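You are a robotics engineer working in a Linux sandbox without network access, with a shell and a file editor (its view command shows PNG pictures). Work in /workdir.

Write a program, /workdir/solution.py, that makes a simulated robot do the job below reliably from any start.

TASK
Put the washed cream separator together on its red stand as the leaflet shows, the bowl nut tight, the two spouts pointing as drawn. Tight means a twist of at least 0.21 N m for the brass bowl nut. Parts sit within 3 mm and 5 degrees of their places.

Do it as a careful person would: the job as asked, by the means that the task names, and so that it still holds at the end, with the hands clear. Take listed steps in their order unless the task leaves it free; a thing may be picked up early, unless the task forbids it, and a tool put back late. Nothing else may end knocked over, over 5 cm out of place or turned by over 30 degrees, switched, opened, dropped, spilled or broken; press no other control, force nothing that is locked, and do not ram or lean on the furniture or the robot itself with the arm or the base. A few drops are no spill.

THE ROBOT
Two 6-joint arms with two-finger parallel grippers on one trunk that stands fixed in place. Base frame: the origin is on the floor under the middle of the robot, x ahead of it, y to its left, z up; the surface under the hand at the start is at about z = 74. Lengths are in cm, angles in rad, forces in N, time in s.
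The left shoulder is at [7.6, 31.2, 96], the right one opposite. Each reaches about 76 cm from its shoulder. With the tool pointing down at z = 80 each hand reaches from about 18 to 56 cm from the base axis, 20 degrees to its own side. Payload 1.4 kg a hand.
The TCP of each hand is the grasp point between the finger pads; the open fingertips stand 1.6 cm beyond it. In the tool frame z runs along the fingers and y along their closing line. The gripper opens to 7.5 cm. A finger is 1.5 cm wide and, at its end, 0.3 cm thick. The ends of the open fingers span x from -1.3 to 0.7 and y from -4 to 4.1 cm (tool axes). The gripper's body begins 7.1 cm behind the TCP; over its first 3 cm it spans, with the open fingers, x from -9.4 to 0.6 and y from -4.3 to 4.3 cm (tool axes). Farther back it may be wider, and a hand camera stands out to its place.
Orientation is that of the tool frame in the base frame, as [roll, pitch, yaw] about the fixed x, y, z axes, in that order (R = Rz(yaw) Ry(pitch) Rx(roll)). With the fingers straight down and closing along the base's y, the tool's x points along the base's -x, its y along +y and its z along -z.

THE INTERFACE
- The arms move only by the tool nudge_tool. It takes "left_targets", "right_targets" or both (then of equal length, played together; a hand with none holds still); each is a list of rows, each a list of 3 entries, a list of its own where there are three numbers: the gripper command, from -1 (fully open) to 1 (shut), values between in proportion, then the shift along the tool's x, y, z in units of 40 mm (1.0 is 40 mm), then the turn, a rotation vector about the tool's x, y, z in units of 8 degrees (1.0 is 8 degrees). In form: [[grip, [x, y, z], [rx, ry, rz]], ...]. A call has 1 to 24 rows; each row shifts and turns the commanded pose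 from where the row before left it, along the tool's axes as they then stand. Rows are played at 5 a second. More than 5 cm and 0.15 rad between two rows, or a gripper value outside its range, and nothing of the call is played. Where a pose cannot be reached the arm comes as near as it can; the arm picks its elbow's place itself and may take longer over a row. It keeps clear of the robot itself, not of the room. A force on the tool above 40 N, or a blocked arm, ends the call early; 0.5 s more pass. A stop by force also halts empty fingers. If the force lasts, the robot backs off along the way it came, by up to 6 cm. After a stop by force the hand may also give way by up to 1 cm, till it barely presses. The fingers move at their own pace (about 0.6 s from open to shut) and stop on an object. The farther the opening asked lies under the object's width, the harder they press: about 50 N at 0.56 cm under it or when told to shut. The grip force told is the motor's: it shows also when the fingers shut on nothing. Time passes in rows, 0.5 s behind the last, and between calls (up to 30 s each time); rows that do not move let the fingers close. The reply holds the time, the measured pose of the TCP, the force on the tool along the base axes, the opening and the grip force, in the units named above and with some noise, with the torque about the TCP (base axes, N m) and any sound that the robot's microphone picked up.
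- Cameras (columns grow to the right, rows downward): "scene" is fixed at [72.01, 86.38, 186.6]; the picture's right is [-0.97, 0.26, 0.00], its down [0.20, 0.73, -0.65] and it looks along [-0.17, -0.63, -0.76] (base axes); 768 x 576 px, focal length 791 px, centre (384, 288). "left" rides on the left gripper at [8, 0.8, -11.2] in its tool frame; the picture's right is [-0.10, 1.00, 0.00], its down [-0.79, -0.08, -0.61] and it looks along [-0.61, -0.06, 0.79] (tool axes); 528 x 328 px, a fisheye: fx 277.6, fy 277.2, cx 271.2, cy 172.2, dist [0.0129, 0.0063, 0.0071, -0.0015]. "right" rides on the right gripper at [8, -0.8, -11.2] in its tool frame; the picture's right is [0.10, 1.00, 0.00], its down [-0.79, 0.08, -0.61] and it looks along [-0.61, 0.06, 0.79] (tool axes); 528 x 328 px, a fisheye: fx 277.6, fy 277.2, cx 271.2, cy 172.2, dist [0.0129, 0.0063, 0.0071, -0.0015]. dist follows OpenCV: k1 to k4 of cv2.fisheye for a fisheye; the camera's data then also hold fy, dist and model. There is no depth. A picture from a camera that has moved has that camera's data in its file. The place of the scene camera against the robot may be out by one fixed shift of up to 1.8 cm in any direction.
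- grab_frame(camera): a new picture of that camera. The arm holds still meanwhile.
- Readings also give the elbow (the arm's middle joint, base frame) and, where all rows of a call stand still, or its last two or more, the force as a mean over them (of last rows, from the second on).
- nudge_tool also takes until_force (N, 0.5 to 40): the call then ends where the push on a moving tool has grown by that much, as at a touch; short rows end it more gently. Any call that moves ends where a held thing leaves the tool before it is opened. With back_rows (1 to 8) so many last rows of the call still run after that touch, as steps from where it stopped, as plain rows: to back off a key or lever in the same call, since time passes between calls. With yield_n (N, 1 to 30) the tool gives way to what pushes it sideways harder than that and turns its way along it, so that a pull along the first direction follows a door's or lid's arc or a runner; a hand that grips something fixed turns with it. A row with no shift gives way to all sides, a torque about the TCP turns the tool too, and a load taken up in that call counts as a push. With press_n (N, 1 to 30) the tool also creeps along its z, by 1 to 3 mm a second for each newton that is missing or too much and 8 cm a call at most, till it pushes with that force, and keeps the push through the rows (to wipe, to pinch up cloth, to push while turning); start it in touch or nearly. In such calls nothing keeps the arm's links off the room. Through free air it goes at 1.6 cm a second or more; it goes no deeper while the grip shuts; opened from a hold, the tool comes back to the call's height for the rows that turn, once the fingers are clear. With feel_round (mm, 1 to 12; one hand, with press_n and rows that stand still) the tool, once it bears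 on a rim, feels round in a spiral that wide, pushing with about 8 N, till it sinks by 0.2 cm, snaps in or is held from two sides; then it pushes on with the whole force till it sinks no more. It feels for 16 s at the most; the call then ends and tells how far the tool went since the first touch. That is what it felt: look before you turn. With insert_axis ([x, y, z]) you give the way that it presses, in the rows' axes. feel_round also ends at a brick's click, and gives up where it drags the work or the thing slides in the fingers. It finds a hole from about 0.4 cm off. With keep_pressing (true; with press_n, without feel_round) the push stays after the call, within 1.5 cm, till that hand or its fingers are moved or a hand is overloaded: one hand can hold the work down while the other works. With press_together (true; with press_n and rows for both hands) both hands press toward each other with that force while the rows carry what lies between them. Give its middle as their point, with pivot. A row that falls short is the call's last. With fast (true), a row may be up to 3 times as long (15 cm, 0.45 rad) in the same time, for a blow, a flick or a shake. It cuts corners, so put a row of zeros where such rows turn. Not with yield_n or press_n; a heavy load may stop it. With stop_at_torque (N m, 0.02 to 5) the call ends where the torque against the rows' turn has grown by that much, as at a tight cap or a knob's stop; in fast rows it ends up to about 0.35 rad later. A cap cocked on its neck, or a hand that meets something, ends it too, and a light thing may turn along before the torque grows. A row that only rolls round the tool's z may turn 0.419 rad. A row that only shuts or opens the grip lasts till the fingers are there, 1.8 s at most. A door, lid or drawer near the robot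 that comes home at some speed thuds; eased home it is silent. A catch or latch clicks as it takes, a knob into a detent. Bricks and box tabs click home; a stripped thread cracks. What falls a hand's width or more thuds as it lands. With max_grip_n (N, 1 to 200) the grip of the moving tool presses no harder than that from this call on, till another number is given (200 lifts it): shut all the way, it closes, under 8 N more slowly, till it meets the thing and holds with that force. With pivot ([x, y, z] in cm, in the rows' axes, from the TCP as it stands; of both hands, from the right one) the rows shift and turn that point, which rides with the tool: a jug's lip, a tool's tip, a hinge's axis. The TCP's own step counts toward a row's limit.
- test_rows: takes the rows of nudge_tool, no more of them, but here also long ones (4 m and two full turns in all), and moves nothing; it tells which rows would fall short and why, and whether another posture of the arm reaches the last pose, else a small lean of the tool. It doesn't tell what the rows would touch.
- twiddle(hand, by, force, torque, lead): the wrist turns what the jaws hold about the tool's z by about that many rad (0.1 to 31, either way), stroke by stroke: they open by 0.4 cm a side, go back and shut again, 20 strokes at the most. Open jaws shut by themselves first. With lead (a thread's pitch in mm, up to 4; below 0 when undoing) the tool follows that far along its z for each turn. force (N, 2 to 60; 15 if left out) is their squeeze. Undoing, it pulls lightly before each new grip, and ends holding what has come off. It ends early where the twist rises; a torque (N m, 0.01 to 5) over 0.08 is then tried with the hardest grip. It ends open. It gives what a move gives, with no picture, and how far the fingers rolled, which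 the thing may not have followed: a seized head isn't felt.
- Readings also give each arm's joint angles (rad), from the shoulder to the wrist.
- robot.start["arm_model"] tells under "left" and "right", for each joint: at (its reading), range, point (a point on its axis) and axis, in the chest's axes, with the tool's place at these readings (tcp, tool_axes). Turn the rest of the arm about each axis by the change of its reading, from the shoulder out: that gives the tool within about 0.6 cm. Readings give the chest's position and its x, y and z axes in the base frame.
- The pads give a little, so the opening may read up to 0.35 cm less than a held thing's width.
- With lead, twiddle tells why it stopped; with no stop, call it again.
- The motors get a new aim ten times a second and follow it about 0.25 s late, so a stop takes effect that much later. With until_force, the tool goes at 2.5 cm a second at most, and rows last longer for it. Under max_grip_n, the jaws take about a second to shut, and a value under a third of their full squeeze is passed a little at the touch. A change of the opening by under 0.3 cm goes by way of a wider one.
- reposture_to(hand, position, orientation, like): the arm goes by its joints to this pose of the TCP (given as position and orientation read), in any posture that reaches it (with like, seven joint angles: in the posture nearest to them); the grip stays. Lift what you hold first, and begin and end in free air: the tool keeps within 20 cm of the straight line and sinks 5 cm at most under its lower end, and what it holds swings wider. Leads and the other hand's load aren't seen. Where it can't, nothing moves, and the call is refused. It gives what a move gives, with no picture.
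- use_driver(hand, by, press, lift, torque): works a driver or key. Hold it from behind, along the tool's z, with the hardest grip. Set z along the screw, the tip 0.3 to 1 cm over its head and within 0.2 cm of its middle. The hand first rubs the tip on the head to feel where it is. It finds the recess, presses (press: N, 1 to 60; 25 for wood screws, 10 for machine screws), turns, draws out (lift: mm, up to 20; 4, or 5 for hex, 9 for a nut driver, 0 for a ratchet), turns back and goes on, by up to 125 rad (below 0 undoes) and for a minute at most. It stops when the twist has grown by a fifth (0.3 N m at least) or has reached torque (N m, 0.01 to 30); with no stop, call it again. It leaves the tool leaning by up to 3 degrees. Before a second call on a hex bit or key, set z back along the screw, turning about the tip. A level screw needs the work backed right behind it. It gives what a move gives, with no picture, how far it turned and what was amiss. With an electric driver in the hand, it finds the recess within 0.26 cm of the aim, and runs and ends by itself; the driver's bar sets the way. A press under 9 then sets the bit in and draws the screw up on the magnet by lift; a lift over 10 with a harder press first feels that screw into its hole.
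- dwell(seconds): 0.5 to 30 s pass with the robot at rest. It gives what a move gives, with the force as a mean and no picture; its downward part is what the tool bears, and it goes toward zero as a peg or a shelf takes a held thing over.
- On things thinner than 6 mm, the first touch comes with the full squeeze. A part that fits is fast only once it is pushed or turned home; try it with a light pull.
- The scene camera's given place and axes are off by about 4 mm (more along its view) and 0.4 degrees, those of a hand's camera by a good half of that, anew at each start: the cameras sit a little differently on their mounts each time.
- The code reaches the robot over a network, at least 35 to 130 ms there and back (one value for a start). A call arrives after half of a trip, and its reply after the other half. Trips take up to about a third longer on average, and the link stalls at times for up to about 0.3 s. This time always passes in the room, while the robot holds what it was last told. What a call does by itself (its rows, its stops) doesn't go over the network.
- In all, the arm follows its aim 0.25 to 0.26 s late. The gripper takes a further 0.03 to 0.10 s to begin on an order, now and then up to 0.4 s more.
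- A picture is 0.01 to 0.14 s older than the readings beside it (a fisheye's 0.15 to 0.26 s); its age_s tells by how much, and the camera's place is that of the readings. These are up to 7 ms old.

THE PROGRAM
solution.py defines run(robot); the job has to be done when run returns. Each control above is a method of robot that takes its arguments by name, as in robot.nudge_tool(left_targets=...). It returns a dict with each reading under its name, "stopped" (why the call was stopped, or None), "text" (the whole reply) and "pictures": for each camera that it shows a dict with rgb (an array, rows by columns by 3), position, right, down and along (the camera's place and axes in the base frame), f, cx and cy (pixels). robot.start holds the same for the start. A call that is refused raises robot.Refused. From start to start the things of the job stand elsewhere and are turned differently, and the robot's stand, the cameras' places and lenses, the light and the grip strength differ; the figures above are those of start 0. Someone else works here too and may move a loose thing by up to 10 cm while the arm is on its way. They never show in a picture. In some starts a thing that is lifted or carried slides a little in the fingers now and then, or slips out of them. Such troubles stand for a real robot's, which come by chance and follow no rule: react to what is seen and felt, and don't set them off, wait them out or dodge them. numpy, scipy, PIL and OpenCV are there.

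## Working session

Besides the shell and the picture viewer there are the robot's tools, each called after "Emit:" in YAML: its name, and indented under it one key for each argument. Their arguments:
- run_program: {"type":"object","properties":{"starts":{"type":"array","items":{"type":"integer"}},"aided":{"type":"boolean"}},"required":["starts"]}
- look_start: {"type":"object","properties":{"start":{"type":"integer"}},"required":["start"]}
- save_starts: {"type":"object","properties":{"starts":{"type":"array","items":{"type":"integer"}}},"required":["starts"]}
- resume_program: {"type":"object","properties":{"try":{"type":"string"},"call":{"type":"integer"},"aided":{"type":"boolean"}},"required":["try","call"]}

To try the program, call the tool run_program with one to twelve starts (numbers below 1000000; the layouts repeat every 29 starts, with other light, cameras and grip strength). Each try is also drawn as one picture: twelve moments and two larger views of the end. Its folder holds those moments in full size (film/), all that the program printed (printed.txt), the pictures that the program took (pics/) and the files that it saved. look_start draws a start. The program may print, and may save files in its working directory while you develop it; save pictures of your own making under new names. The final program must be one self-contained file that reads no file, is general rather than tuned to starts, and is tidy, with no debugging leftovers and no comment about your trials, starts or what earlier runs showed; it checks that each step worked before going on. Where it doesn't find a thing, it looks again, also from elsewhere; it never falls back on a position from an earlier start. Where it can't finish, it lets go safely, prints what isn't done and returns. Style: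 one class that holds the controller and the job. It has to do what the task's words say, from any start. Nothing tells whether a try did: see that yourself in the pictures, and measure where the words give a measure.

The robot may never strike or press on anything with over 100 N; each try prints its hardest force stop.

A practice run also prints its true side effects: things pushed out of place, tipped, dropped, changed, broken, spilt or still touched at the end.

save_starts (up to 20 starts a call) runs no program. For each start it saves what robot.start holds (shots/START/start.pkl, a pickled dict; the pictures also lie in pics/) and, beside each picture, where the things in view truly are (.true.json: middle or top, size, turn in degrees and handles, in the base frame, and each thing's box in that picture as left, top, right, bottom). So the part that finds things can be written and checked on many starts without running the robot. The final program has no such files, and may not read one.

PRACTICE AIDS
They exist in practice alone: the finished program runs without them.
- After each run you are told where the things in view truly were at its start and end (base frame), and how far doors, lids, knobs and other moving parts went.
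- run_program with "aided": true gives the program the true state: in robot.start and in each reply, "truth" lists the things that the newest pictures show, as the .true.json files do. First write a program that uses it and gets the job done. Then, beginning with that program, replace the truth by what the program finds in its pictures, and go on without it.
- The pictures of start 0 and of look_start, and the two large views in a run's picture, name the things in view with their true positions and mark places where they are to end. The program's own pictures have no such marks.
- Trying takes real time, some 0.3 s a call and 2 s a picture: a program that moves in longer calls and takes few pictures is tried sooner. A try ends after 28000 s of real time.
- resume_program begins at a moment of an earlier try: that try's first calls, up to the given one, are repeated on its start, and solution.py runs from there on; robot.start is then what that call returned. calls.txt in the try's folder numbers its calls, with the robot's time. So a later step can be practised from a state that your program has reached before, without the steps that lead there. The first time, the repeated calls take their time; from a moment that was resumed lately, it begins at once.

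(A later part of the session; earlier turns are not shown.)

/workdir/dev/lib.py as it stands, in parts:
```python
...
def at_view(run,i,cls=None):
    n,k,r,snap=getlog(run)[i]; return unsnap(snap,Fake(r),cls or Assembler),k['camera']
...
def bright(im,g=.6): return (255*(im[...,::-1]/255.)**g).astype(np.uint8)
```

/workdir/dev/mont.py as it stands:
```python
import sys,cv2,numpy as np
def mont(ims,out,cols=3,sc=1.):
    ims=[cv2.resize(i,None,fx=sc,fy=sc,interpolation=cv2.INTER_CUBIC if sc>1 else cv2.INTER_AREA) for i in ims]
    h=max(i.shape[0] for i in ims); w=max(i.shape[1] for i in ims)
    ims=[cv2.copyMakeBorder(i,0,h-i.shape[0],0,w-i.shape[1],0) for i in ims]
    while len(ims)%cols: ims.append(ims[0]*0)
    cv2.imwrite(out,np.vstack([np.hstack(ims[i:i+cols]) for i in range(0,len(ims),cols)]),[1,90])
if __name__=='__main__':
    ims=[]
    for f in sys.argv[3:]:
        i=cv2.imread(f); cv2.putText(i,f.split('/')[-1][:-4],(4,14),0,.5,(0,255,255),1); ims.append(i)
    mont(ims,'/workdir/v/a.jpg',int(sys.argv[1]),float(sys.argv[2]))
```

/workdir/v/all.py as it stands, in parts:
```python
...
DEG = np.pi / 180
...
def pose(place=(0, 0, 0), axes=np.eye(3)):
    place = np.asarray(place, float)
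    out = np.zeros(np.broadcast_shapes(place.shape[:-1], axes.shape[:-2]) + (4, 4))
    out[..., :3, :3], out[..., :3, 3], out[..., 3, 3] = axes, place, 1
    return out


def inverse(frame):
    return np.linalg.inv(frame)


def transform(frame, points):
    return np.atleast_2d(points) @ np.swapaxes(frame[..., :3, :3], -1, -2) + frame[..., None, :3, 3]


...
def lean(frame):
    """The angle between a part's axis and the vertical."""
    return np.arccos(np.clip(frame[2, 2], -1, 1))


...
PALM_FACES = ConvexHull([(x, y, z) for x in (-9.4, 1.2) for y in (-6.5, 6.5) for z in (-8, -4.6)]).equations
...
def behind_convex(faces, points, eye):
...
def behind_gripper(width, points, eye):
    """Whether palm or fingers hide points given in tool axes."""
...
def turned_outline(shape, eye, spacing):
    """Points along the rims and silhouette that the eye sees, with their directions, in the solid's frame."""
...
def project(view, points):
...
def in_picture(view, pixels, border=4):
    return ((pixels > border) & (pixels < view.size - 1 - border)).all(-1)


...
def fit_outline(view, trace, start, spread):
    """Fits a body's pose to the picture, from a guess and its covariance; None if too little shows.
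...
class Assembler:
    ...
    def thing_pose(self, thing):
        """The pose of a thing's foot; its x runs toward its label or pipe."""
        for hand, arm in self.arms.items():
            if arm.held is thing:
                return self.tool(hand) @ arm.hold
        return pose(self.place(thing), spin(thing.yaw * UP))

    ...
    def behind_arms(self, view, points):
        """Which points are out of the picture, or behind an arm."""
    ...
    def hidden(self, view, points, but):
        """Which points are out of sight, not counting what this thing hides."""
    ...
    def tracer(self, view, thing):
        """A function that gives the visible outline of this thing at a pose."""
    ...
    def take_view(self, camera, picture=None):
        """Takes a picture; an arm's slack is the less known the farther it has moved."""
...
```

```bash
cd /workdir; cat src/f_motion.py src/g_job.py; cat dev/exp.py dev/mk.py dev/k2.py
```

```text
    # ------------------------------------------------------------ moving

    def play(self, hand, rows, **guards):
        """Plays rows; True if all of them ran."""
        arm = self.arms[hand]
        for first in range(0, len(rows), 24):
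            self.readings = self.robot.nudge_tool(**{hand + "_targets": rows[first:first + 24]}, **guards)
            short = any(words in self.readings["text"] for words in ("out of reach", "would meet"))
            if self.readings["stopped"] or short:
                arm.aim, arm.lead = self.reading(hand), np.zeros(6)
                return False
        return True

    def move(self, hand, *legs, pace=3.0, rest=1, lead="none", **guards):
        """Takes the tool along these legs at pace cm a row; a single pose is reached in a straight line.

        The soft arm trails its command. lead says how far the command is to stay ahead of it:
        "none", "same" as in the last move, or "now" for as far as it is at present.
        """
        arm = self.arms[hand]
        start, rows = self.tool(hand, arm.aim), []
        if lead != "same":
            arm.lead = step_between(self.tool(hand), start) * (lead == "now")
        for leg in legs:
            path = line(start, stepped(leg, arm.lead)) if leg.ndim == 2 else stepped(leg, arm.lead)
            steps = step_between(path[:-1], path[1:])
            offsets = joints_for(hand, path)[0] - self.joints(hand, path)[0]
            # The arm's error follows a change of posture slowly, so such a change gets more rows.
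            effort = np.max([np.abs(np.diff(offsets, axis=0)).max(1) / 0.016,
                             np.linalg.norm(steps[:, :3], axis=1) / pace,
                             np.linalg.norm(steps[:, 3:], axis=1) / 0.12 + 1e-4], 0)
            effort = np.r_[0, np.cumsum(effort)]
            marks = np.interp(np.linspace(0, effort[-1], int(effort[-1] + 2))[1:], effort, np.arange(len(path)))
            index = np.minimum(marks.astype(int), len(steps) - 1)
            poses = stepped(path[index], (marks - index)[:, None] * steps[index])
            for aim in arm_chain(hand, self.joints(hand, poses)[0])[0]:
                row = step_between(np.eye(4), inverse(arm.aim) @ aim)
                parts = int(max(np.linalg.norm(row[:3]) / 4.8, np.linalg.norm(row[3:]) / 0.145)) + 1
                for aim in stepped(arm.aim, np.linspace(0, 1, parts + 1)[1:, None] * step_between(arm.aim, aim)):
                    row = step_between(np.eye(4), inverse(arm.aim) @ aim)
                    rows.append([arm.grip, (row[:3] / 4).tolist(), (row[3:] / (8 * DEG)).tolist()])
                    arm.aim = aim
            start = path[-1]
        return self.play(hand, rows + [[arm.grip, [0, 0, 0], [0, 0, 0]]] * rest, **guards)

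    def miss(self, hand, goal):
        return step_between(self.tool(hand), goal)

    def settle(self, hand, goal, tolerance=0.07, rounds=4):
        """Corrects the tool's pose until it is this close to the goal."""
        for _ in range(rounds):
            if np.linalg.norm(self.miss(hand, goal) * [1, 1, 0.5, 4, 4, 2]) < tolerance:
                return
            self.move(hand, goal, pace=0.5, lead="now")

    def travel(self, hand, goal, rest=2):
        """Takes the tool round all known obstacles to the goal."""
        route = self.route(hand, self.tool(hand, self.arms[hand].aim), goal)
        if not self.move(hand, *route.legs, rest=rest):
            raise Mishap(f"the {hand} arm stopped on its way")

    def open_to(self, hand, width):
        self.arms[hand].grip = float(np.clip(1 - width / 3.75, -1, 1))
        self.play(hand, [[self.arms[hand].grip, [0, 0, 0], [0, 0, 0]]])

    def shut(self, hand, force):
        self.arms[hand].grip = 1.0
        self.play(hand, [[1.0, [0, 0, 0], [0, 0, 0]]] * 2, max_grip_n=force)

    def around(self, hand, swing, reach, height, tilt):
        """A tool pose in the arm's own plane; swing counts outward from straight ahead."""
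        place = arm_base(hand) * [1, 1, 0] + reach * heading(swing * SIDE[hand]) + height * UP
        return pose(place, tool_axes(swing * SIDE[hand], tilt))

    def park(self, hand):
        goal = self.around(hand, 65 * DEG, 26, 100, 8 * DEG)
        if np.linalg.norm(self.miss(hand, goal)[:3]) > 4:
            self.arms[hand].grip = -1.0
            self.travel(hand, goal)

    # ------------------------------------------------------------ picking up and putting down

    def pick(self, plan):
        """Takes a part as planned and lifts it clear."""
        hand, thing, way, arm = plan.hand, plan.thing, plan.way, self.arms[plan.hand]

        def grasp(height=0.0):
            return pose(self.place(thing) + height * UP, spin(plan.bearing * UP)) @ plan.approach

        self.park(OTHER[hand])
        arm.grip = 1 - way.opening / 3.75
        clear = thing.shape.height - way.floor
        for _ in range(3):
            self.travel(hand, grasp(clear + 2), rest=3)
            view = self.look(hand)
            if not seen(view, thing):
                self.find_again(view, thing)
                raise Mishap(f"the {thing.kind} is not where it was")
            if np.linalg.norm(self.miss(hand, grasp(clear + 2))[:3]) < 1.2:
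                break
        self.move(hand, grasp(clear + 0.4), pace=0.8, lead="now")
        self.settle(hand, grasp(clear + 0.4), tolerance=0.15)
        if not self.move(hand, grasp(), pace=0.6, lead="now", until_force=16):
            self.move(hand, grasp(clear + 2), pace=1)
            raise Mishap(f"the hand met something on its way to the {thing.kind}")
        self.settle(hand, grasp(), tolerance=0.12, rounds=2)
        self.shut(hand, way.force)
        if abs(self.width(hand) - way.width) > 0.5:
            self.open_to(hand, way.opening)
            self.move(hand, grasp(clear + 2), pace=1)
            raise Mishap(f"the fingers missed the {thing.kind}")
        lift = lift_for(thing, way) if thing.resting else 2.0
        if thing.resting:
            self.rests.append((RESTS[thing.kind], np.r_[self.place(thing)[:2], TABLE]))
        arm.held, arm.way, thing.resting, thing.fitted = thing, way, False, False
        arm.hold = inverse(plan.grip) @ pose(axes=spin((thing.yaw - plan.bearing) * UP))
        thing.yaw_doubt += 8 * DEG
        self.move(hand, raised(self.tool(hand), lift), pace=0.8, rest=3, lead="now")
        self.check_hold(hand)

    def check_hold(self, hand):
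        view, arm = self.look(hand), self.arms[hand]
        if not seen(view, arm.held) or self.width(hand) < arm.way.width - 1:
            raise Mishap(f"the {arm.held.kind} is not in the fingers")
        return view

    def put(self, hand, target):
        """Lowers the held part onto its target, passing each narrow place with care, and lets go."""
        arm, yaw = self.arms[hand], self.best_yaw(hand, target)[0]

        def goal(height):
            return pose([*self.centre(target)[:2], TABLE + height], spin(yaw * UP)) @ inverse(arm.hold)

        self.travel(hand, goal(target.gates[0] + 2), rest=3)
        self.check_hold(hand)
        for gate in target.gates:
            self.move(hand, goal(gate + 0.5), pace=0.5, rest=3, lead="now", until_force=18)
            if gate == target.gates[0]:
                self.check_hold(hand)
            self.settle(hand, goal(gate + 0.35))
        self.move(hand, goal(target.seat + target.drop + 0.3), pace=0.4, lead="now", until_force=18)
        self.move(hand, goal(target.seat + target.drop), pace=0.3, rest=3, lead="now", until_force=18)
        self.check_hold(hand)
        self.let_go(hand, target)

    def let_go(self, hand, target):
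        arm = self.arms[hand]
        thing, frame = arm.held, self.thing_pose(arm.held)
        self.open_to(hand, arm.way.opening)
        arm.held, thing.yaw, thing.yaw_doubt = None, azimuth(frame[:3, 0]), thing.yaw_doubt + 2 * DEG
        self.set_place(thing, [*self.centre(target)[:2], TABLE + target.seat], (0.1, 0.1, 0.3), target.carrier)
        thing.fitted = target.carrier is not None
        top = max(TABLE + target.gates[0], self.place(thing)[2] + thing.shape.height)
        self.move(hand, raised(self.tool(hand), top + 1.5 - frame[2, 3] - arm.way.floor), pace=1, rest=3, lead="now")
        return self.look(hand)

    # ------------------------------------------------------------ the job

    def fit(self, step):
        """Carries out one step of the leaflet."""
        for _ in range(4):
            try:
                target = self.target(step)
                things = sorted(self.loose(step.kind), key=lambda t: min(level_gap(self.place(t), arm_base(h)) for h in HANDS))
                plan = self.plan(things[0], target)
                self.pick(plan)
                self.put(plan.hand, target)
                return
            except Mishap as mishap:
                print(mishap)
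                if any(arm.held for arm in self.arms.values()):
                    break
        raise Unfinished(step.kind)

import pickle, time, base64, os, sys, traceback
np.set_printoptions(suppress=True,linewidth=220,precision=2)
NAMES={'bowl base':'base','black sealing ring':'ring','disc holder':'holder','bowl hood':'hood','white milk spout':'white spout','yellow cream spout':'yellow spout','blue float chamber':'chamber','orange float':'float','milk tank':'tank','brass bowl nut':'nut','black tank stopper':'plug'}
def truth_list(T):
    out=[]
    for t in (T['things'] if isinstance(T,dict) else T):
        p=np.array(t['centre'][:2]+t['foot_top_z'][:1]); a=np.radians(t['yaw'])
        if 'spout' in t['name']: p-=2.85*heading(a)
        out.append((NAMES.get(t['name'],t['name']),p,a,t))
    return out
TR=open('trace.txt','w',buffering=1)
def T(*a): print(*a,file=TR)
def f2(v,n=2): return '('+' '.join(f'{x:.{n}f}' for x in np.ravel(v))+')'
class Rec:
    def __init__(s,r): s.r=r; s.start=r.start; s.log=[('start',{},r.start,None)]; s.Refused=r.Refused; s.A=None; s.n0=0; s.truth=[]
    def __getattr__(s,n):
        def f(**k):
            snap=s.A.snap() if n=='grab_frame' and s.A else None
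            r=getattr(s.r,n)(**k); s.log.append((n,k,r,snap))
            if n=='grab_frame': s.truth=truth_list(r.get('truth',[]))
            return r
        return f
def _slim(o):
    return Record(**{k:v for k,v in vars(o).items() if k!='shape'})
class P_(pickle.Pickler):
    def persistent_id(s,o):
        if isinstance(o,Record) and hasattr(o,'gaps'):
            for k,v in SHAPES.items():
                if v is o: return ('S',k)
            for k,v in RESTS.items():
                if v is o: return ('R',k)
class U_(pickle.Unpickler):
    def persistent_load(s,i): return (SHAPES if i[0]=='S' else RESTS)[i[1]]
def unsnap(b,robot=None,cls=None):
    import io; cls=cls or Exp; A=cls.__new__(cls); A.__dict__.update(U_(io.BytesIO(b)).load()); A.robot=robot; return A
class Exp(Assembler):
    def snap(s):
        import io; b=io.BytesIO(); P_(b).dump({k:v for k,v in s.__dict__.items() if k not in('robot','readings')}|{'readings':{k:v for k,v in s.readings.items() if k!='pictures'}}); return b.getvalue()
    def n(s): return s.robot.n0+len(s.robot.log)-1
    def ckpt(s,tag): open(f'ck_{tag}_{s.n()}.pkl','wb').write(s.snap()); T('CK',tag,s.n())
    def true_of(s,t):
        p=s.thing_pose(t)[:3,3]; c=[x for x in s.robot.truth if x[0]==t.kind]
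        return min(c,key=lambda x:np.linalg.norm(x[1]-p)) if c else None
    def versus(s,t):
        F=s.thing_pose(t); x=s.true_of(t); o=f'{t.kind}{f2(F[:3,3])}'
        if lean(F)>.001: o+=f' lean{lean(F)/DEG:.1f}'
        if t.kind in('stand',*PIPES): o+=f' yaw{azimuth(F[:3,0])/DEG:.1f}±{t.yaw_doubt/DEG:.1f}'
        if x: o+=f' TRUE{f2(x[1]-F[:3,3])} tilt{x[3]["tilt"]}'+(f' yaw{x[3]["yaw"]}' if t.kind in PIPES else '')
        return o
    def note(s,h): 
        r=s.readings; return f"F{f2(r[h+'_wrist_force'],0)} Tz{r[h+'_ft_torque'][2]} w{r[h+'_width']} g{r[h+'_grip_force']} "+' '.join(l[:130] for l in r['text'].split('\n') if not l.startswith(('left_','right_','chest','time','left j','right j','stops so','truth')))
    def move(s,h,*legs,**k):
        ok=super().move(h,*legs,**k); g=legs[-1] if legs[-1].ndim==2 else legs[-1][-1]; e=s.miss(h,g)
        T(s.n(),' ',h[0],sys._getframe(1).f_code.co_name,f2(g[:3,3],1),'miss',f2(e[:3]),f2(e[3:]/DEG,1),s.note(h)); return ok
    def shut(s,h,f): super().shut(h,f); T(s.n(),' ',h[0],'shut',s.note(h))
    def open_to(s,h,w): super().open_to(h,w); T(s.n(),' ',h[0],'open',s.note(h))
    def route(s,h,a,b):
        t=time.time(); r=super().route(h,a,b); T('    route risk %.2f legs %d top %.0f %.1fs'%(r.risk,len(r.legs),max(l[:,2,3].max() for l in r.legs),time.time()-t)); return r
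    def plan(s,t,target):
        t0=time.time(); p=super().plan(t,target)
        if p.cost<1e9: T('PLAN',t.kind,p.hand,'cost %.2f tilt %.0f askew %.0f floor %.1f'%(p.cost,np.arccos(-p.grip[2,2])/DEG,wrap(p.bearing-azimuth(s.place(t)-arm_base(p.hand)))/DEG,p.way.floor),f2(p.approach[:3,3],1),'%.1fs'%(time.time()-t0))
        return p
    def pick(s,p): s.focus=p.thing; super().pick(p)
    def look(s,c):
        t0=time.time(); v=super().look(c); sc=lambda t:('%.2f'%v.fits[t.slot.start].score if v.fits.get(t.slot.start) else '-')
        f=getattr(s,'focus',None)
        T(s.n(),'LOOK',c,'ok',sum(x is True for x in v.found.values()),'lost',[t.kind+sc(t) for t in s.things if seen(v,t) is False],*([seen(v,f),sc(f),s.versus(f)] if f else []))
        return v
def run(robot):
    R=Rec(robot)
    if CK:
        A=unsnap(base64.b64decode(CK),R); R.n0=CKN; A.readings=robot.start
    else: A=Exp(R)
    R.A=A; t0=time.time()
    try: job(A)
    except Exception: e=traceback.format_exc(); T(e); print(e[-400:])
    finally: pickle.dump(R.log,open('log.pkl','wb')); print('calls',A.n(),'real %.0f'%(time.time()-t0),'cpu %.0f'%time.process_time())
import sys,glob,base64
s=''.join(open(f).read() for f in sorted(glob.glob('/workdir/src/[a-m]_*.py')))+open('/workdir/dev/exp.py').read()+open(sys.argv[1]).read()
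if len(sys.argv)>2:
    f=glob.glob(sys.argv[2])[0]; n=int(f[:-4].split('_')[-1]); print(f,'call',n); s+=f"\nCK={base64.b64encode(open(f,'rb').read())!r}\nCKN={n}\n"
else: s+="\nCK=None\n"
open('/workdir/solution.py','w').write(s); compile(s,'s','exec')
def job(A):
    A.survey(); A.ckpt('survey')
    for step in LEAFLET[12:]:
        A.fit(step); t=A.focus; A.ckpt(step.kind[:5]); print(A.versus(t))
    A.park('left'); A.park('right'); A.look('scene')
```

```bash
cd /workdir; cat dev/lib.py dev/ov.py dev/s4.py; ls runs | tail -20; ls runs/021_start5 | head -30
```

```text
import pickle,json,glob,sys,time,os
sys.path.insert(0,'/workdir/dev')
from mont import mont
_s=''.join(open(f).read() for f in sorted(glob.glob('/workdir/src/[a-m]_*.py')))+open('/workdir/dev/exp.py').read().replace("open('trace.txt','w',buffering=1)","sys.stdout")
open('/workdir/v/all.py','w').write(_s)
exec(compile(_s,'/workdir/v/all.py','exec'))
def shot_truth(s):
    out=[]
    for f in glob.glob(f'/workdir/shots/{s}/pics/*.true.json'):
        for t in truth_list(json.load(open(f))['things']):
            if not any(o[0]==t[0] and np.linalg.norm(o[1]-t[1])<1 for o in out): out.append(t[:3])
    return out
def overlay(A,view,sc=2,gam=.7,things=None):
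    im=cv2.resize((255*(view.rgb[...,::-1]/255.)**gam).astype(np.uint8),None,fx=sc,fy=sc,interpolation=cv2.INTER_CUBIC)
    for t in things or A.things:
        P,_=A.tracer(view,t)(A.thing_pose(t))
        for u in np.round((project(view,P)+.5)*sc-.5).astype(int): im[u[1],u[0]]=(255,0,255)
    return im
def rundir(run): return glob.glob(f'/workdir/runs/{run}' if '_' in run else f'/workdir/runs/{run}*')[0]
_L={}
def getlog(run):
    if run not in _L: _L[run]=pickle.load(open(rundir(run)+'/log.pkl','rb'))
    return _L[run]
class Fake:
    n0=0; log=[0]; truth=[]
    def __init__(s,r): s.r=r; s.truth=truth_list(r.get('truth',[]))
    def grab_frame(s,camera): return s.r
def at_view(run,i,cls=None):
    n,k,r,snap=getlog(run)[i]; return unsnap(snap,Fake(r),cls or Assembler),k['camera']
def replay_views(run):
    for i,(n,k,r,snap) in enumerate(getlog(run)):
        if n=='grab_frame' and snap: yield (i,*at_view(run,i))
def bright(im,g=.6): return (255*(im[...,::-1]/255.)**g).astype(np.uint8)
from lib import *
# ov.py run cols scale call...   (overlay after look; negative call = raw)
ims=[]
for i in map(int,sys.argv[4:]):
    A,c=at_view(sys.argv[1],abs(i)); v=A.look(c); sc=float(sys.argv[3])
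    im=overlay(A,v,sc) if i>0 else cv2.resize(bright(v.rgb,.7),None,fx=sc,fy=sc,interpolation=cv2.INTER_CUBIC)
    cv2.putText(im,str(abs(i)),(4,16),0,.6,(0,255,255),1); ims.append(im)
mont(ims,'/workdir/v/a.jpg',int(sys.argv[2]))
from lib import *
for run in sys.argv[1:]:
    A=unsnap(open(f'../v/A_{run}.pkl','rb').read(),Fake({}),Assembler)
    s=int(run.split('start')[1])
    for k,p,a in shot_truth(s):
        if k in PIPES: A.named(k)[0].yaw=a
    for h in HANDS:
        T=A.around(h,65*DEG,26,100,8*DEG); A.readings[h+'_position']=T[:3,3]; A.readings[h+'_orientation']=Rotation.from_matrix(T[:3,:3]).as_euler('xyz')
    o=[]; t0=time.time()
    for step in LEAFLET:
        t=min([t for t in A.named(step.kind) if not t.fitted],key=lambda t:min(level_gap(A.place(t),arm_base(h)) for h in HANDS))
        target=A.target(step); p=A.plan(t,target)
        if p.cost>.8: o.append('%s %s %.1f t%.0f a%.0f s%.0f'%(t.kind,p.hand[0],p.cost,np.arccos(-p.grip[2,2])/DEG,wrap(p.bearing-azimuth(A.place(t)-arm_base(p.hand)))/DEG,p.grip[0,3]-p.approach[0,3]))
        if t.resting: A.rests.append((RESTS[t.kind],np.r_[A.place(t)[:2],TABLE]))
        t.resting=False; t.fitted=True; A.state[t.slot]=[*A.centre(target)[:2],TABLE+step.seat]; t.yaw=target.yaw or 0
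    st=A.place(A.named('stand')[0])
    print(s,'stand',[round(float(level_gap(st,arm_base(h)))) for h in HANDS],' | '.join(o),'%.0fs'%(time.time()-t0))
018_start5
019_start0
019_start10
019_start12
019_start18
019_start26
019_start6
020_start0
020_start10
020_start12
020_start13
020_start17
020_start18
020_start20
020_start26
020_start6
020_start7
021_start3
021_start5
021_start7
calls.txt
ck_chamb_94.pkl
ck_float_119.pkl
ck_plug_169.pkl
ck_survey_19.pkl
ck_tank_142.pkl
ck_white_49.pkl
ck_yello_76.pkl
film
film.png
log.pkl
pics
printed.txt
solution.py
trace.txt
```

```bash
cd /workdir; grep -n -A40 "PLAN tank" runs/021_start5/trace.txt | cut -c1-230 | head -45
```

```text
146:PLAN tank right cost 0.03 tilt 41 askew 23 floor 6.2 (-0.8 8.3 7.7) 0.7s
147-    route risk 0.23 legs 3 top 100 0.6s
148-120   r travel (66.6 -25.9 86.0) miss (-0.19 -0.30 0.06) (-0.2 -0.0 0.0) F(4 1 2) Tz0.0 w2.73 g0.1 
149-121 LOOK right ok 1 lost [] True 0.41 tank(70.23 -33.40 74.00) TRUE(-0.23 0.10 0.00) tilt0
150-122   r pick (66.7 -25.9 84.4) miss (0.35 0.14 0.34) (0.1 -0.5 0.0) F(2 -0 -2) Tz0.02 w2.28 g0.1 
151-123   r settle (66.7 -25.9 84.4) miss (-0.17 0.07 -0.45) (-0.0 0.5 -0.0) F(2 0 0) Tz0.02 w2.28 g0.0 
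152-124   r settle (66.7 -25.9 84.4) miss (-0.00 0.05 -0.02) (-0.0 0.0 -0.1) F(1 -0 1) Tz0.02 w2.28 g0.1 
153-125   r pick (66.7 -25.9 81.7) miss (-0.00 -0.08 0.21) (-0.0 -0.2 -0.2) F(-7 -1 2) Tz-0.02 w2.28 g0.1 
154-126   r settle (66.7 -25.9 81.7) miss (-0.10 -0.03 0.05) (-0.1 -0.0 0.1) F(1 -0 0) Tz0.07 w2.28 g0.1 
155-127   r shut F(1 0 0) Tz-0.01 w0.39 g50.8 
156-128   r pick (66.6 -25.8 83.6) miss (0.34 0.04 0.50) (-0.0 -1.0 0.1) F(2 0 -3) Tz0.03 w0.39 g50.2 
157-129 LOOK right ok 1 lost [] True 0.26 tank(67.36 -34.35 76.15) lean14.6 TRUE(1.74 0.95 -1.05) tilt2
158-    route risk 0.53 legs 3 top 106 2.4s
159-131   r travel (43.4 9.5 103.3) miss (0.17 -0.13 0.42) (0.0 -1.3 0.3) F(-4 -4 -4) Tz-0.07 w0.39 g50.9 
160-132 LOOK right ok 3 lost [] True 0.43 tank(47.58 3.06 95.49) lean1.7 TRUE(1.02 0.94 -2.69) tilt13
161-133   r put (43.4 9.5 101.7) miss (0.05 0.19 0.20) (0.7 -0.1 0.1) F(3 4 1) Tz-0.03 w0.39 g51.0 
162-134 LOOK right ok 3 lost [] True 0.45 tank(48.15 2.54 94.34) lean1.3 TRUE(0.95 1.16 -2.94) tilt14
163-135   r settle (43.5 9.6 101.6) miss (0.05 0.11 -0.13) (-0.2 0.0 -0.2) F(-5 -4 -4) Tz-0.07 w0.39 g51.0 
164-136   r settle (43.5 9.6 101.6) miss (0.05 0.05 -0.03) (-0.1 0.0 0.0) F(-3 -4 -2) Tz-0.02 w0.39 g51.3 
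165-137   r put (43.5 9.6 100.9) miss (-0.30 -0.00 -0.50) (-0.4 0.8 0.4) F(-1 1 5) Tz-0.18 w0.39 g50.9 
166-138   r put (43.5 9.6 100.6) miss (-0.45 -0.06 -0.48) (-0.1 1.7 0.2) F(-1 0 8) Tz-0.28 w0.39 g50.8 
167-139 LOOK right ok 4 lost [] True 0.35 tank(49.38 3.27 93.99) lean5.4 TRUE(0.62 0.83 -2.59) tilt15
168-140   r open F(-2 1 2) Tz-0.04 w2.15 g0.1 
169-141   r let_go (43.9 9.7 103.8) miss (0.12 0.04 0.20) (0.2 -0.2 -0.1) F(-2 -3 -2) Tz0.03 w2.15 g0.0 
170-142 LOOK right ok 1 lost ['tank0.10'] False 0.10 tank(48.37 3.03 93.30) TRUE(0.13 -0.03 -2.10) tilt15
171-CK tank 142
172-PLAN plug left cost 0.06 tilt 52 askew 2 floor 7.7 (-0.9 0.0 9.1) 0.8s
173-    route risk 0.96 legs 3 top 104 3.5s
174-144   r travel (17.0 -53.6 100.0) miss (-0.19 0.21 0.06) (-0.3 -0.4 0.3) F(1 -3 2) Tz-0.04 w7.48 g0.0 
175-    route risk 0.43 legs 2 top 100 1.6s
176-145   l travel (38.7 16.5 88.5) miss (0.21 -0.19 0.03) (0.0 -0.4 -0.2) F(-1 0 2) Tz-0.02 w3.97 g0.0 
177-146 LOOK left ok 8 lost [] True 0.61 plug(39.65 16.10 75.65)
178-147   l pick (38.8 16.4 86.9) miss (-0.00 0.12 0.04) (0.2 0.0 0.1) F(0 0 1) Tz-0.02 w3.97 g0.1 
179-148   l pick (38.8 16.4 84.7) miss (-0.00 0.01 0.06) (-0.2 -0.1 -0.0) F(0 0 2) Tz-0.01 w3.97 g0.1 
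180-149   l shut F(1 -1 1) Tz0.03 w2.12 g23.5 
181-150   l pick (38.8 16.5 88.0) miss (-0.12 -0.03 0.01) (0.1 0.3 -0.0) F(-0 -1 -3) Tz-0.02 w2.12 g23.5 
182-151 LOOK left ok 8 lost [] True 0.75 plug(39.82 15.98 78.90) lean1.0
183-    route risk 0.85 legs 3 top 116 3.6s
184-152   l travel (47.6 3.5 112.9) miss (0.13 -0.16 0.24) (-0.3 -0.6 -0.8) F(-4 2 -4) Tz0.05 w2.09 g22.8 
185-153 LOOK left ok 1 lost ['tank0.09'] True 0.71 plug(48.41 3.38 103.57) lean1.8
186-154   l put (47.4 3.7 111.4) miss (-0.03 -0.01 0.12) (0.1 0.3 0.4) F(3 -2 2) Tz0.03 w2.09 g22.8 
```

```bash
cd /workdir; grep -A30 "PLAN tank" runs/021_start7/trace.txt | grep -E "LOOK|shut|PLAN" | cut -c1-230;  grep -A30 "PLAN tank" runs/021_start3/trace.txt | grep -E "LOOK|shut|PLAN"| cut -c1-230
```

```text
PLAN tank right cost 0.13 tilt 61 askew 25 floor 6.2 (-0.8 8.2 7.4) 0.5s
114 LOOK right ok 1 lost [] True 0.47 tank(75.82 -49.02 73.98) TRUE(0.68 0.32 0.02) tilt0
117   r shut F(-5 1 3) Tz-0.03 w0.46 g51.1 
119 LOOK right ok 1 lost [] True 0.33 tank(74.90 -48.60 74.49) lean1.1 TRUE(0.50 -0.20 -0.19) tilt1
122 LOOK right ok 1 lost [] True 0.43 tank(51.36 -12.35 95.07) lean2.4 TRUE(0.54 -0.05 0.03) tilt1
124 LOOK right ok 1 lost [] True 0.40 tank(52.55 -12.09 94.55) lean0.3 TRUE(0.55 -0.01 -0.35) tilt2
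129 LOOK right ok 1 lost [] True 0.36 tank(52.51 -12.25 93.75) lean2.4 TRUE(0.39 0.05 -0.55) tilt2
132 LOOK right ok 1 lost [] True 0.53 tank(52.47 -12.27 93.48) TRUE(0.53 0.07 -0.08) tilt0
PLAN plug right cost 0.06 tilt 50 askew -18 floor 7.7 (-0.9 0.0 9.1) 0.9s
134 LOOK right ok 11 lost [] True 0.66 plug(44.94 -0.09 75.62)
137   r shut F(-0 -0 0) Tz0.03 w2.08 g22.4 
PLAN tank right cost 0.03 tilt 46 askew -1 floor 6.2 (-0.8 8.3 7.7) 0.6s
121 LOOK right ok 1 lost [] True 0.43 tank(67.89 -28.87 74.00) TRUE(0.11 0.07 -0.00) tilt0
126   r shut F(-5 -2 0) Tz0.0 w0.31 g51.0 
128 LOOK right ok 1 lost [] True 0.32 tank(65.53 -28.62 76.30) lean5.2 TRUE(1.77 -0.08 -1.10) tilt2
131 LOOK right ok 6 lost [] True 0.31 tank(51.50 2.54 95.66) lean3.7 TRUE(2.30 1.66 -2.26) tilt9
133 LOOK right ok 7 lost [] True 0.38 tank(52.97 2.95 94.50) lean1.5 TRUE(1.73 1.35 -2.60) tilt12
140 LOOK right ok 4 lost ['chamber0.25'] True 0.42 tank(53.73 3.51 94.36) lean3.7 TRUE(1.77 1.29 -2.66) tilt13
143 LOOK right ok 5 lost ['tank0.17'] False 0.17 tank(52.91 3.26 93.30) TRUE(2.19 1.04 -1.80) tilt14
PLAN plug left cost 0.09 tilt 58 askew 2 floor 7.7 (-1.0 0.0 9.0) 0.7s
```

```bash
cd /workdir/dev; python ov.py 021_start5 2 1.6 -121 121 -132 132 -139 139 >/dev/null; python -c "
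from PIL import Image; print(Image.open('/workdir/v/a.jpg').size)"
```

```text
(1690, 1575)
```

View /workdir/v/a.jpg

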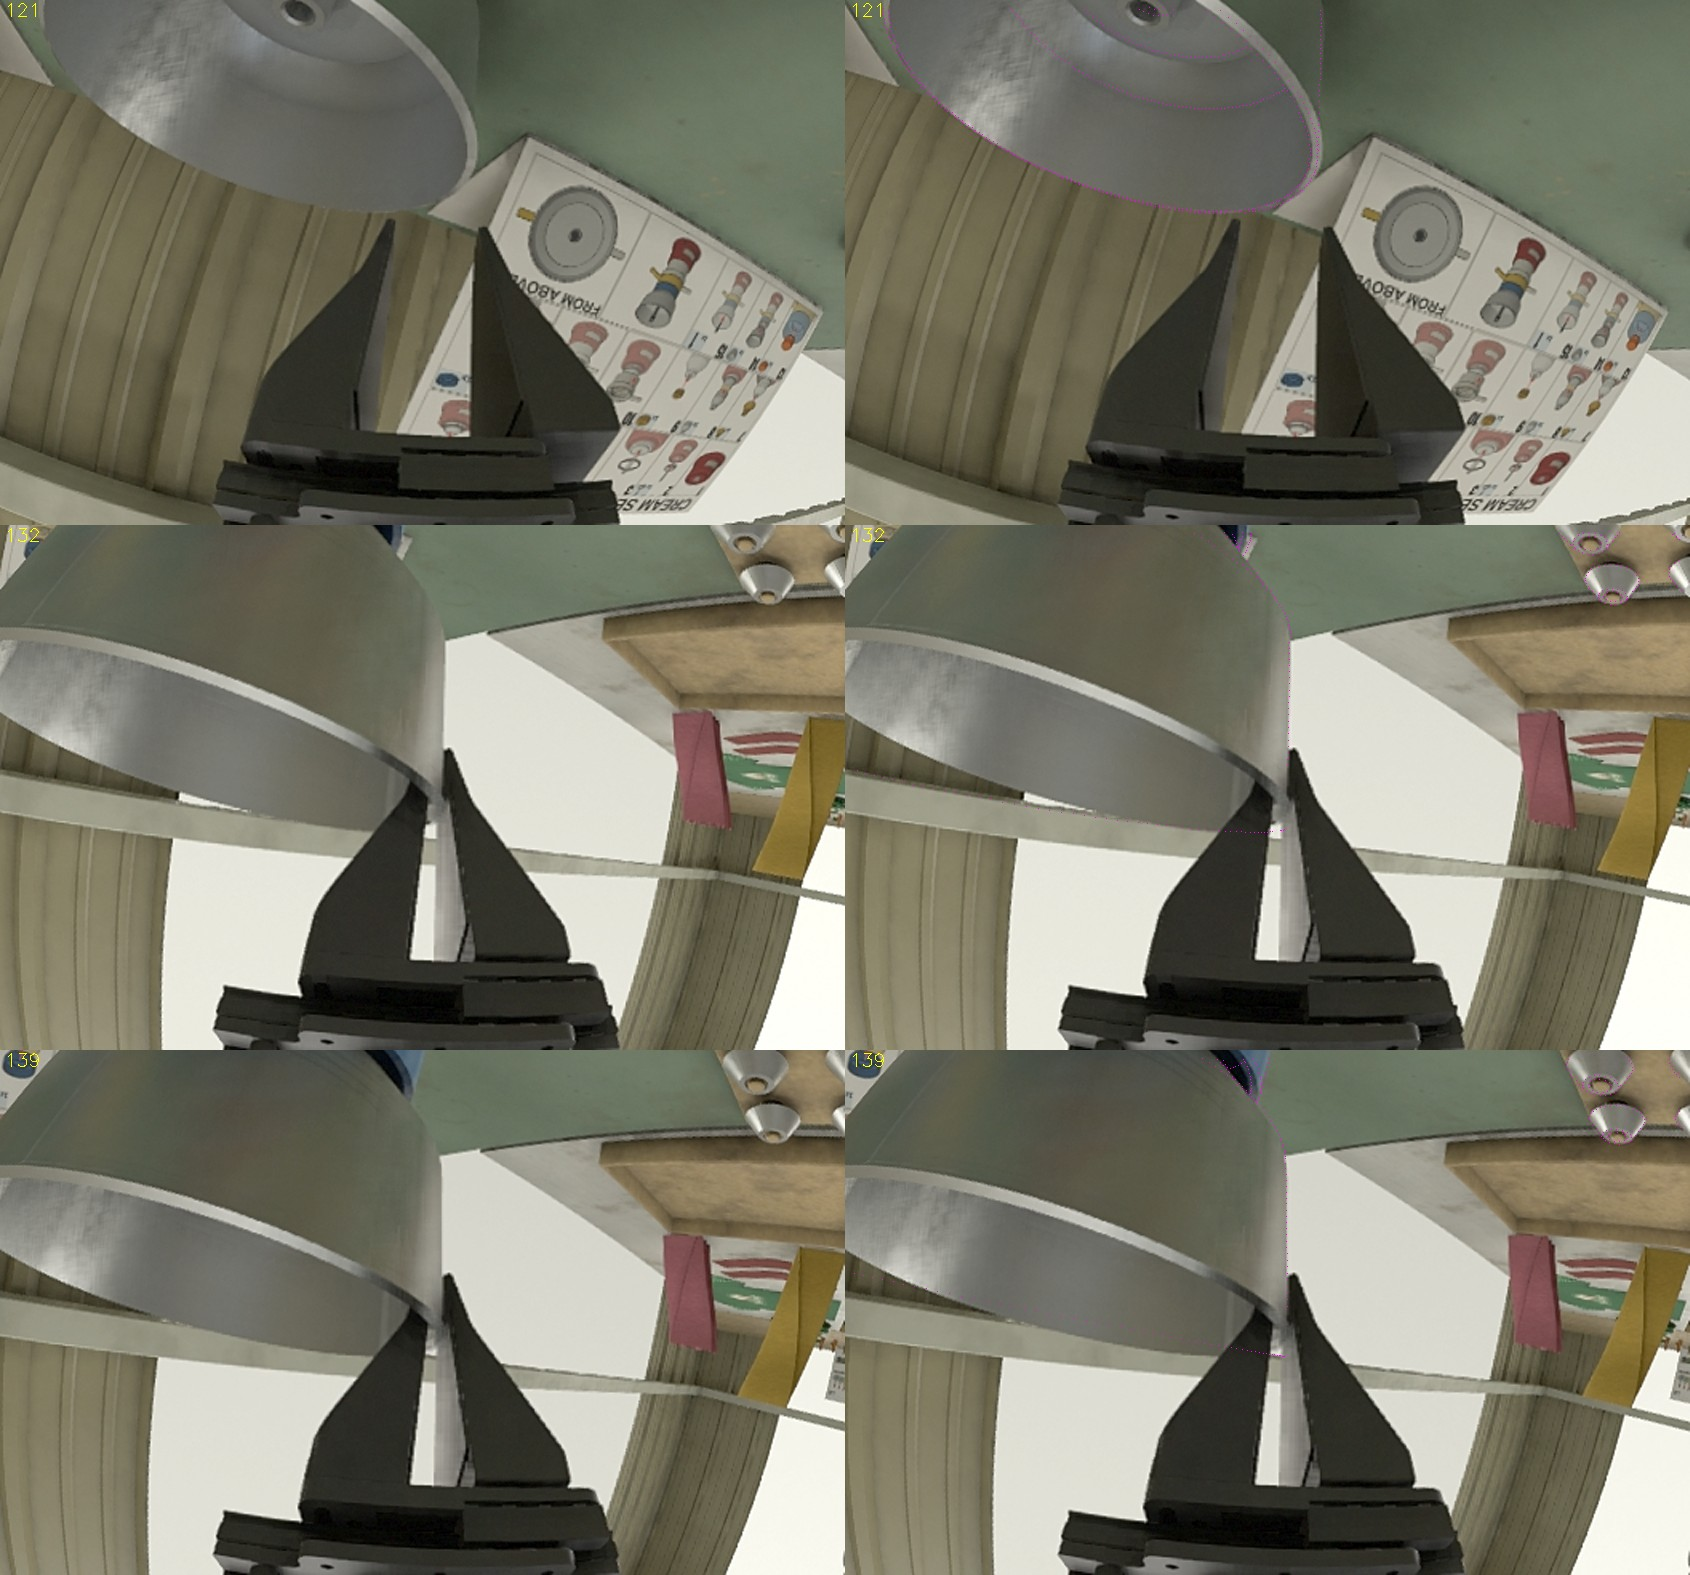

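```bash
cd /workdir/dev; cat > s5.py <<'E'
from lib import *
for i in (129,132):
    A,c=at_view('021_start5',i); v=A.take_view(c); t=A.arms[c].held; F=A.thing_pose(t)
    eye=transform(inverse(F),v.pose[:3,3])[0]; print('eye',eye)
    P,D=turned_outline(t.shape,eye,3*np.linalg.norm(eye)/v.focal[0]); W=transform(F,P)
    rim=P[:,2]>8.4
    print(len(P),rim.sum(),'inpic',in_picture(v,project(v,W))[rim].sum(),'arms',A.behind_arms(v,W)[rim].sum(),'hid',A.hidden(v,W,t)[rim].sum())
    tool,w=v.hands[c]; b=inverse(tool); p=transform(b,W); e=transform(b,v.pose[:3,3])[0]
    print('palm',behind_convex(PALM_FACES,p,e)[rim].sum(),'grip',behind_gripper(w,p,e)[rim].sum())
    print(t.shape.rims, t.shape.profile[t.shape.rims])
E
python s5.py
```

```text
eye [-15.93   2.86  11.13]
695 498 inpic 415 arms 167 hid 167
palm 0 grip 84
[ 1  2  3  4  5  6  7  8  9 10 11] [[5.2  0.  ]
 [5.3  0.4 ]
 [7.47 2.7 ]
 [8.55 8.5 ]
 [8.3  8.5 ]
 [7.3  2.9 ]
 [5.3  0.9 ]
 [1.1  0.9 ]
 [1.1  2.  ]
 [0.67 2.  ]
 [0.67 0.5 ]]
eye [-15.61   1.96   7.76]
358 93 inpic 64 arms 39 hid 39
palm 0 grip 10
[ 1  2  3  4  5  6  7  8  9 10 11] [[5.2  0.  ]
 [5.3  0.4 ]
 [7.47 2.7 ]
 [8.55 8.5 ]
 [8.3  8.5 ]
 [7.3  2.9 ]
 [5.3  0.9 ]
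 [1.1  0.9 ]
 [1.1  2.  ]
 [0.67 2.  ]
 [0.67 0.5 ]]
```

```bash
cd /workdir/dev; cat > s5.py <<'E'
from lib import *
def draw(A,v,t,F,sc=1.6):
    im=cv2.resize(bright(v.rgb,.7),None,fx=sc,fy=sc,interpolation=cv2.INTER_CUBIC)
    P,_=A.tracer(v,t)(F)
    for u in np.round((project(v,P)+.5)*sc-.5).astype(int): cv2.circle(im,tuple(map(int,u)),1,(255,0,255),-1)
    return im
ims=[]
for run,i in (('021_start5',129),('021_start3',128),('021_start7',119)):
    A,c=at_view(run,i); v=A.take_view(c); arm=A.arms[c]; t=arm.held; F=A.thing_pose(t); tool=A.tool(c)
    lever = np.eye(6); lever[:3, 3:] = np.cross(np.eye(3), F[:3, 3] - tool[:3, 3]).T
    lever = lever @ np.kron(np.eye(2), tool[:3, :3])
    loose = np.r_[.2, 0.12, .2, 2 * DEG, 4 * DEG, 2 * DEG]
    f=fit_outline(v,A.tracer(v,t),F,lever @ np.diag(loose ** 2) @ lever.T); print(f.score,f.points,f.step[:3],f.step[3:]/DEG,lean(f.pose)/DEG,lean(F)/DEG)
    ims+=[draw(A,v,t,F),draw(A,v,t,f.pose)]
mont(ims,'/workdir/v/a.jpg',2)
E
python s5.py
```

```text
0.14348885748368 423 [ 0.29  0.05 -0.07] [ 0.19 -0.82  0.81] 0.9009047251570654 1.6176731219302902
0.1293175063778709 397 [-0.   -0.48  0.77] [-3.97 -0.41 -0.2 ] 3.5703115564897407 1.0414345147609074
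0.3263849740027719 152 [ 0.    0.19 -0.17] [ 0.2  -1.36 -0.45] 1.0831395366384127 2.0549598577991746
```

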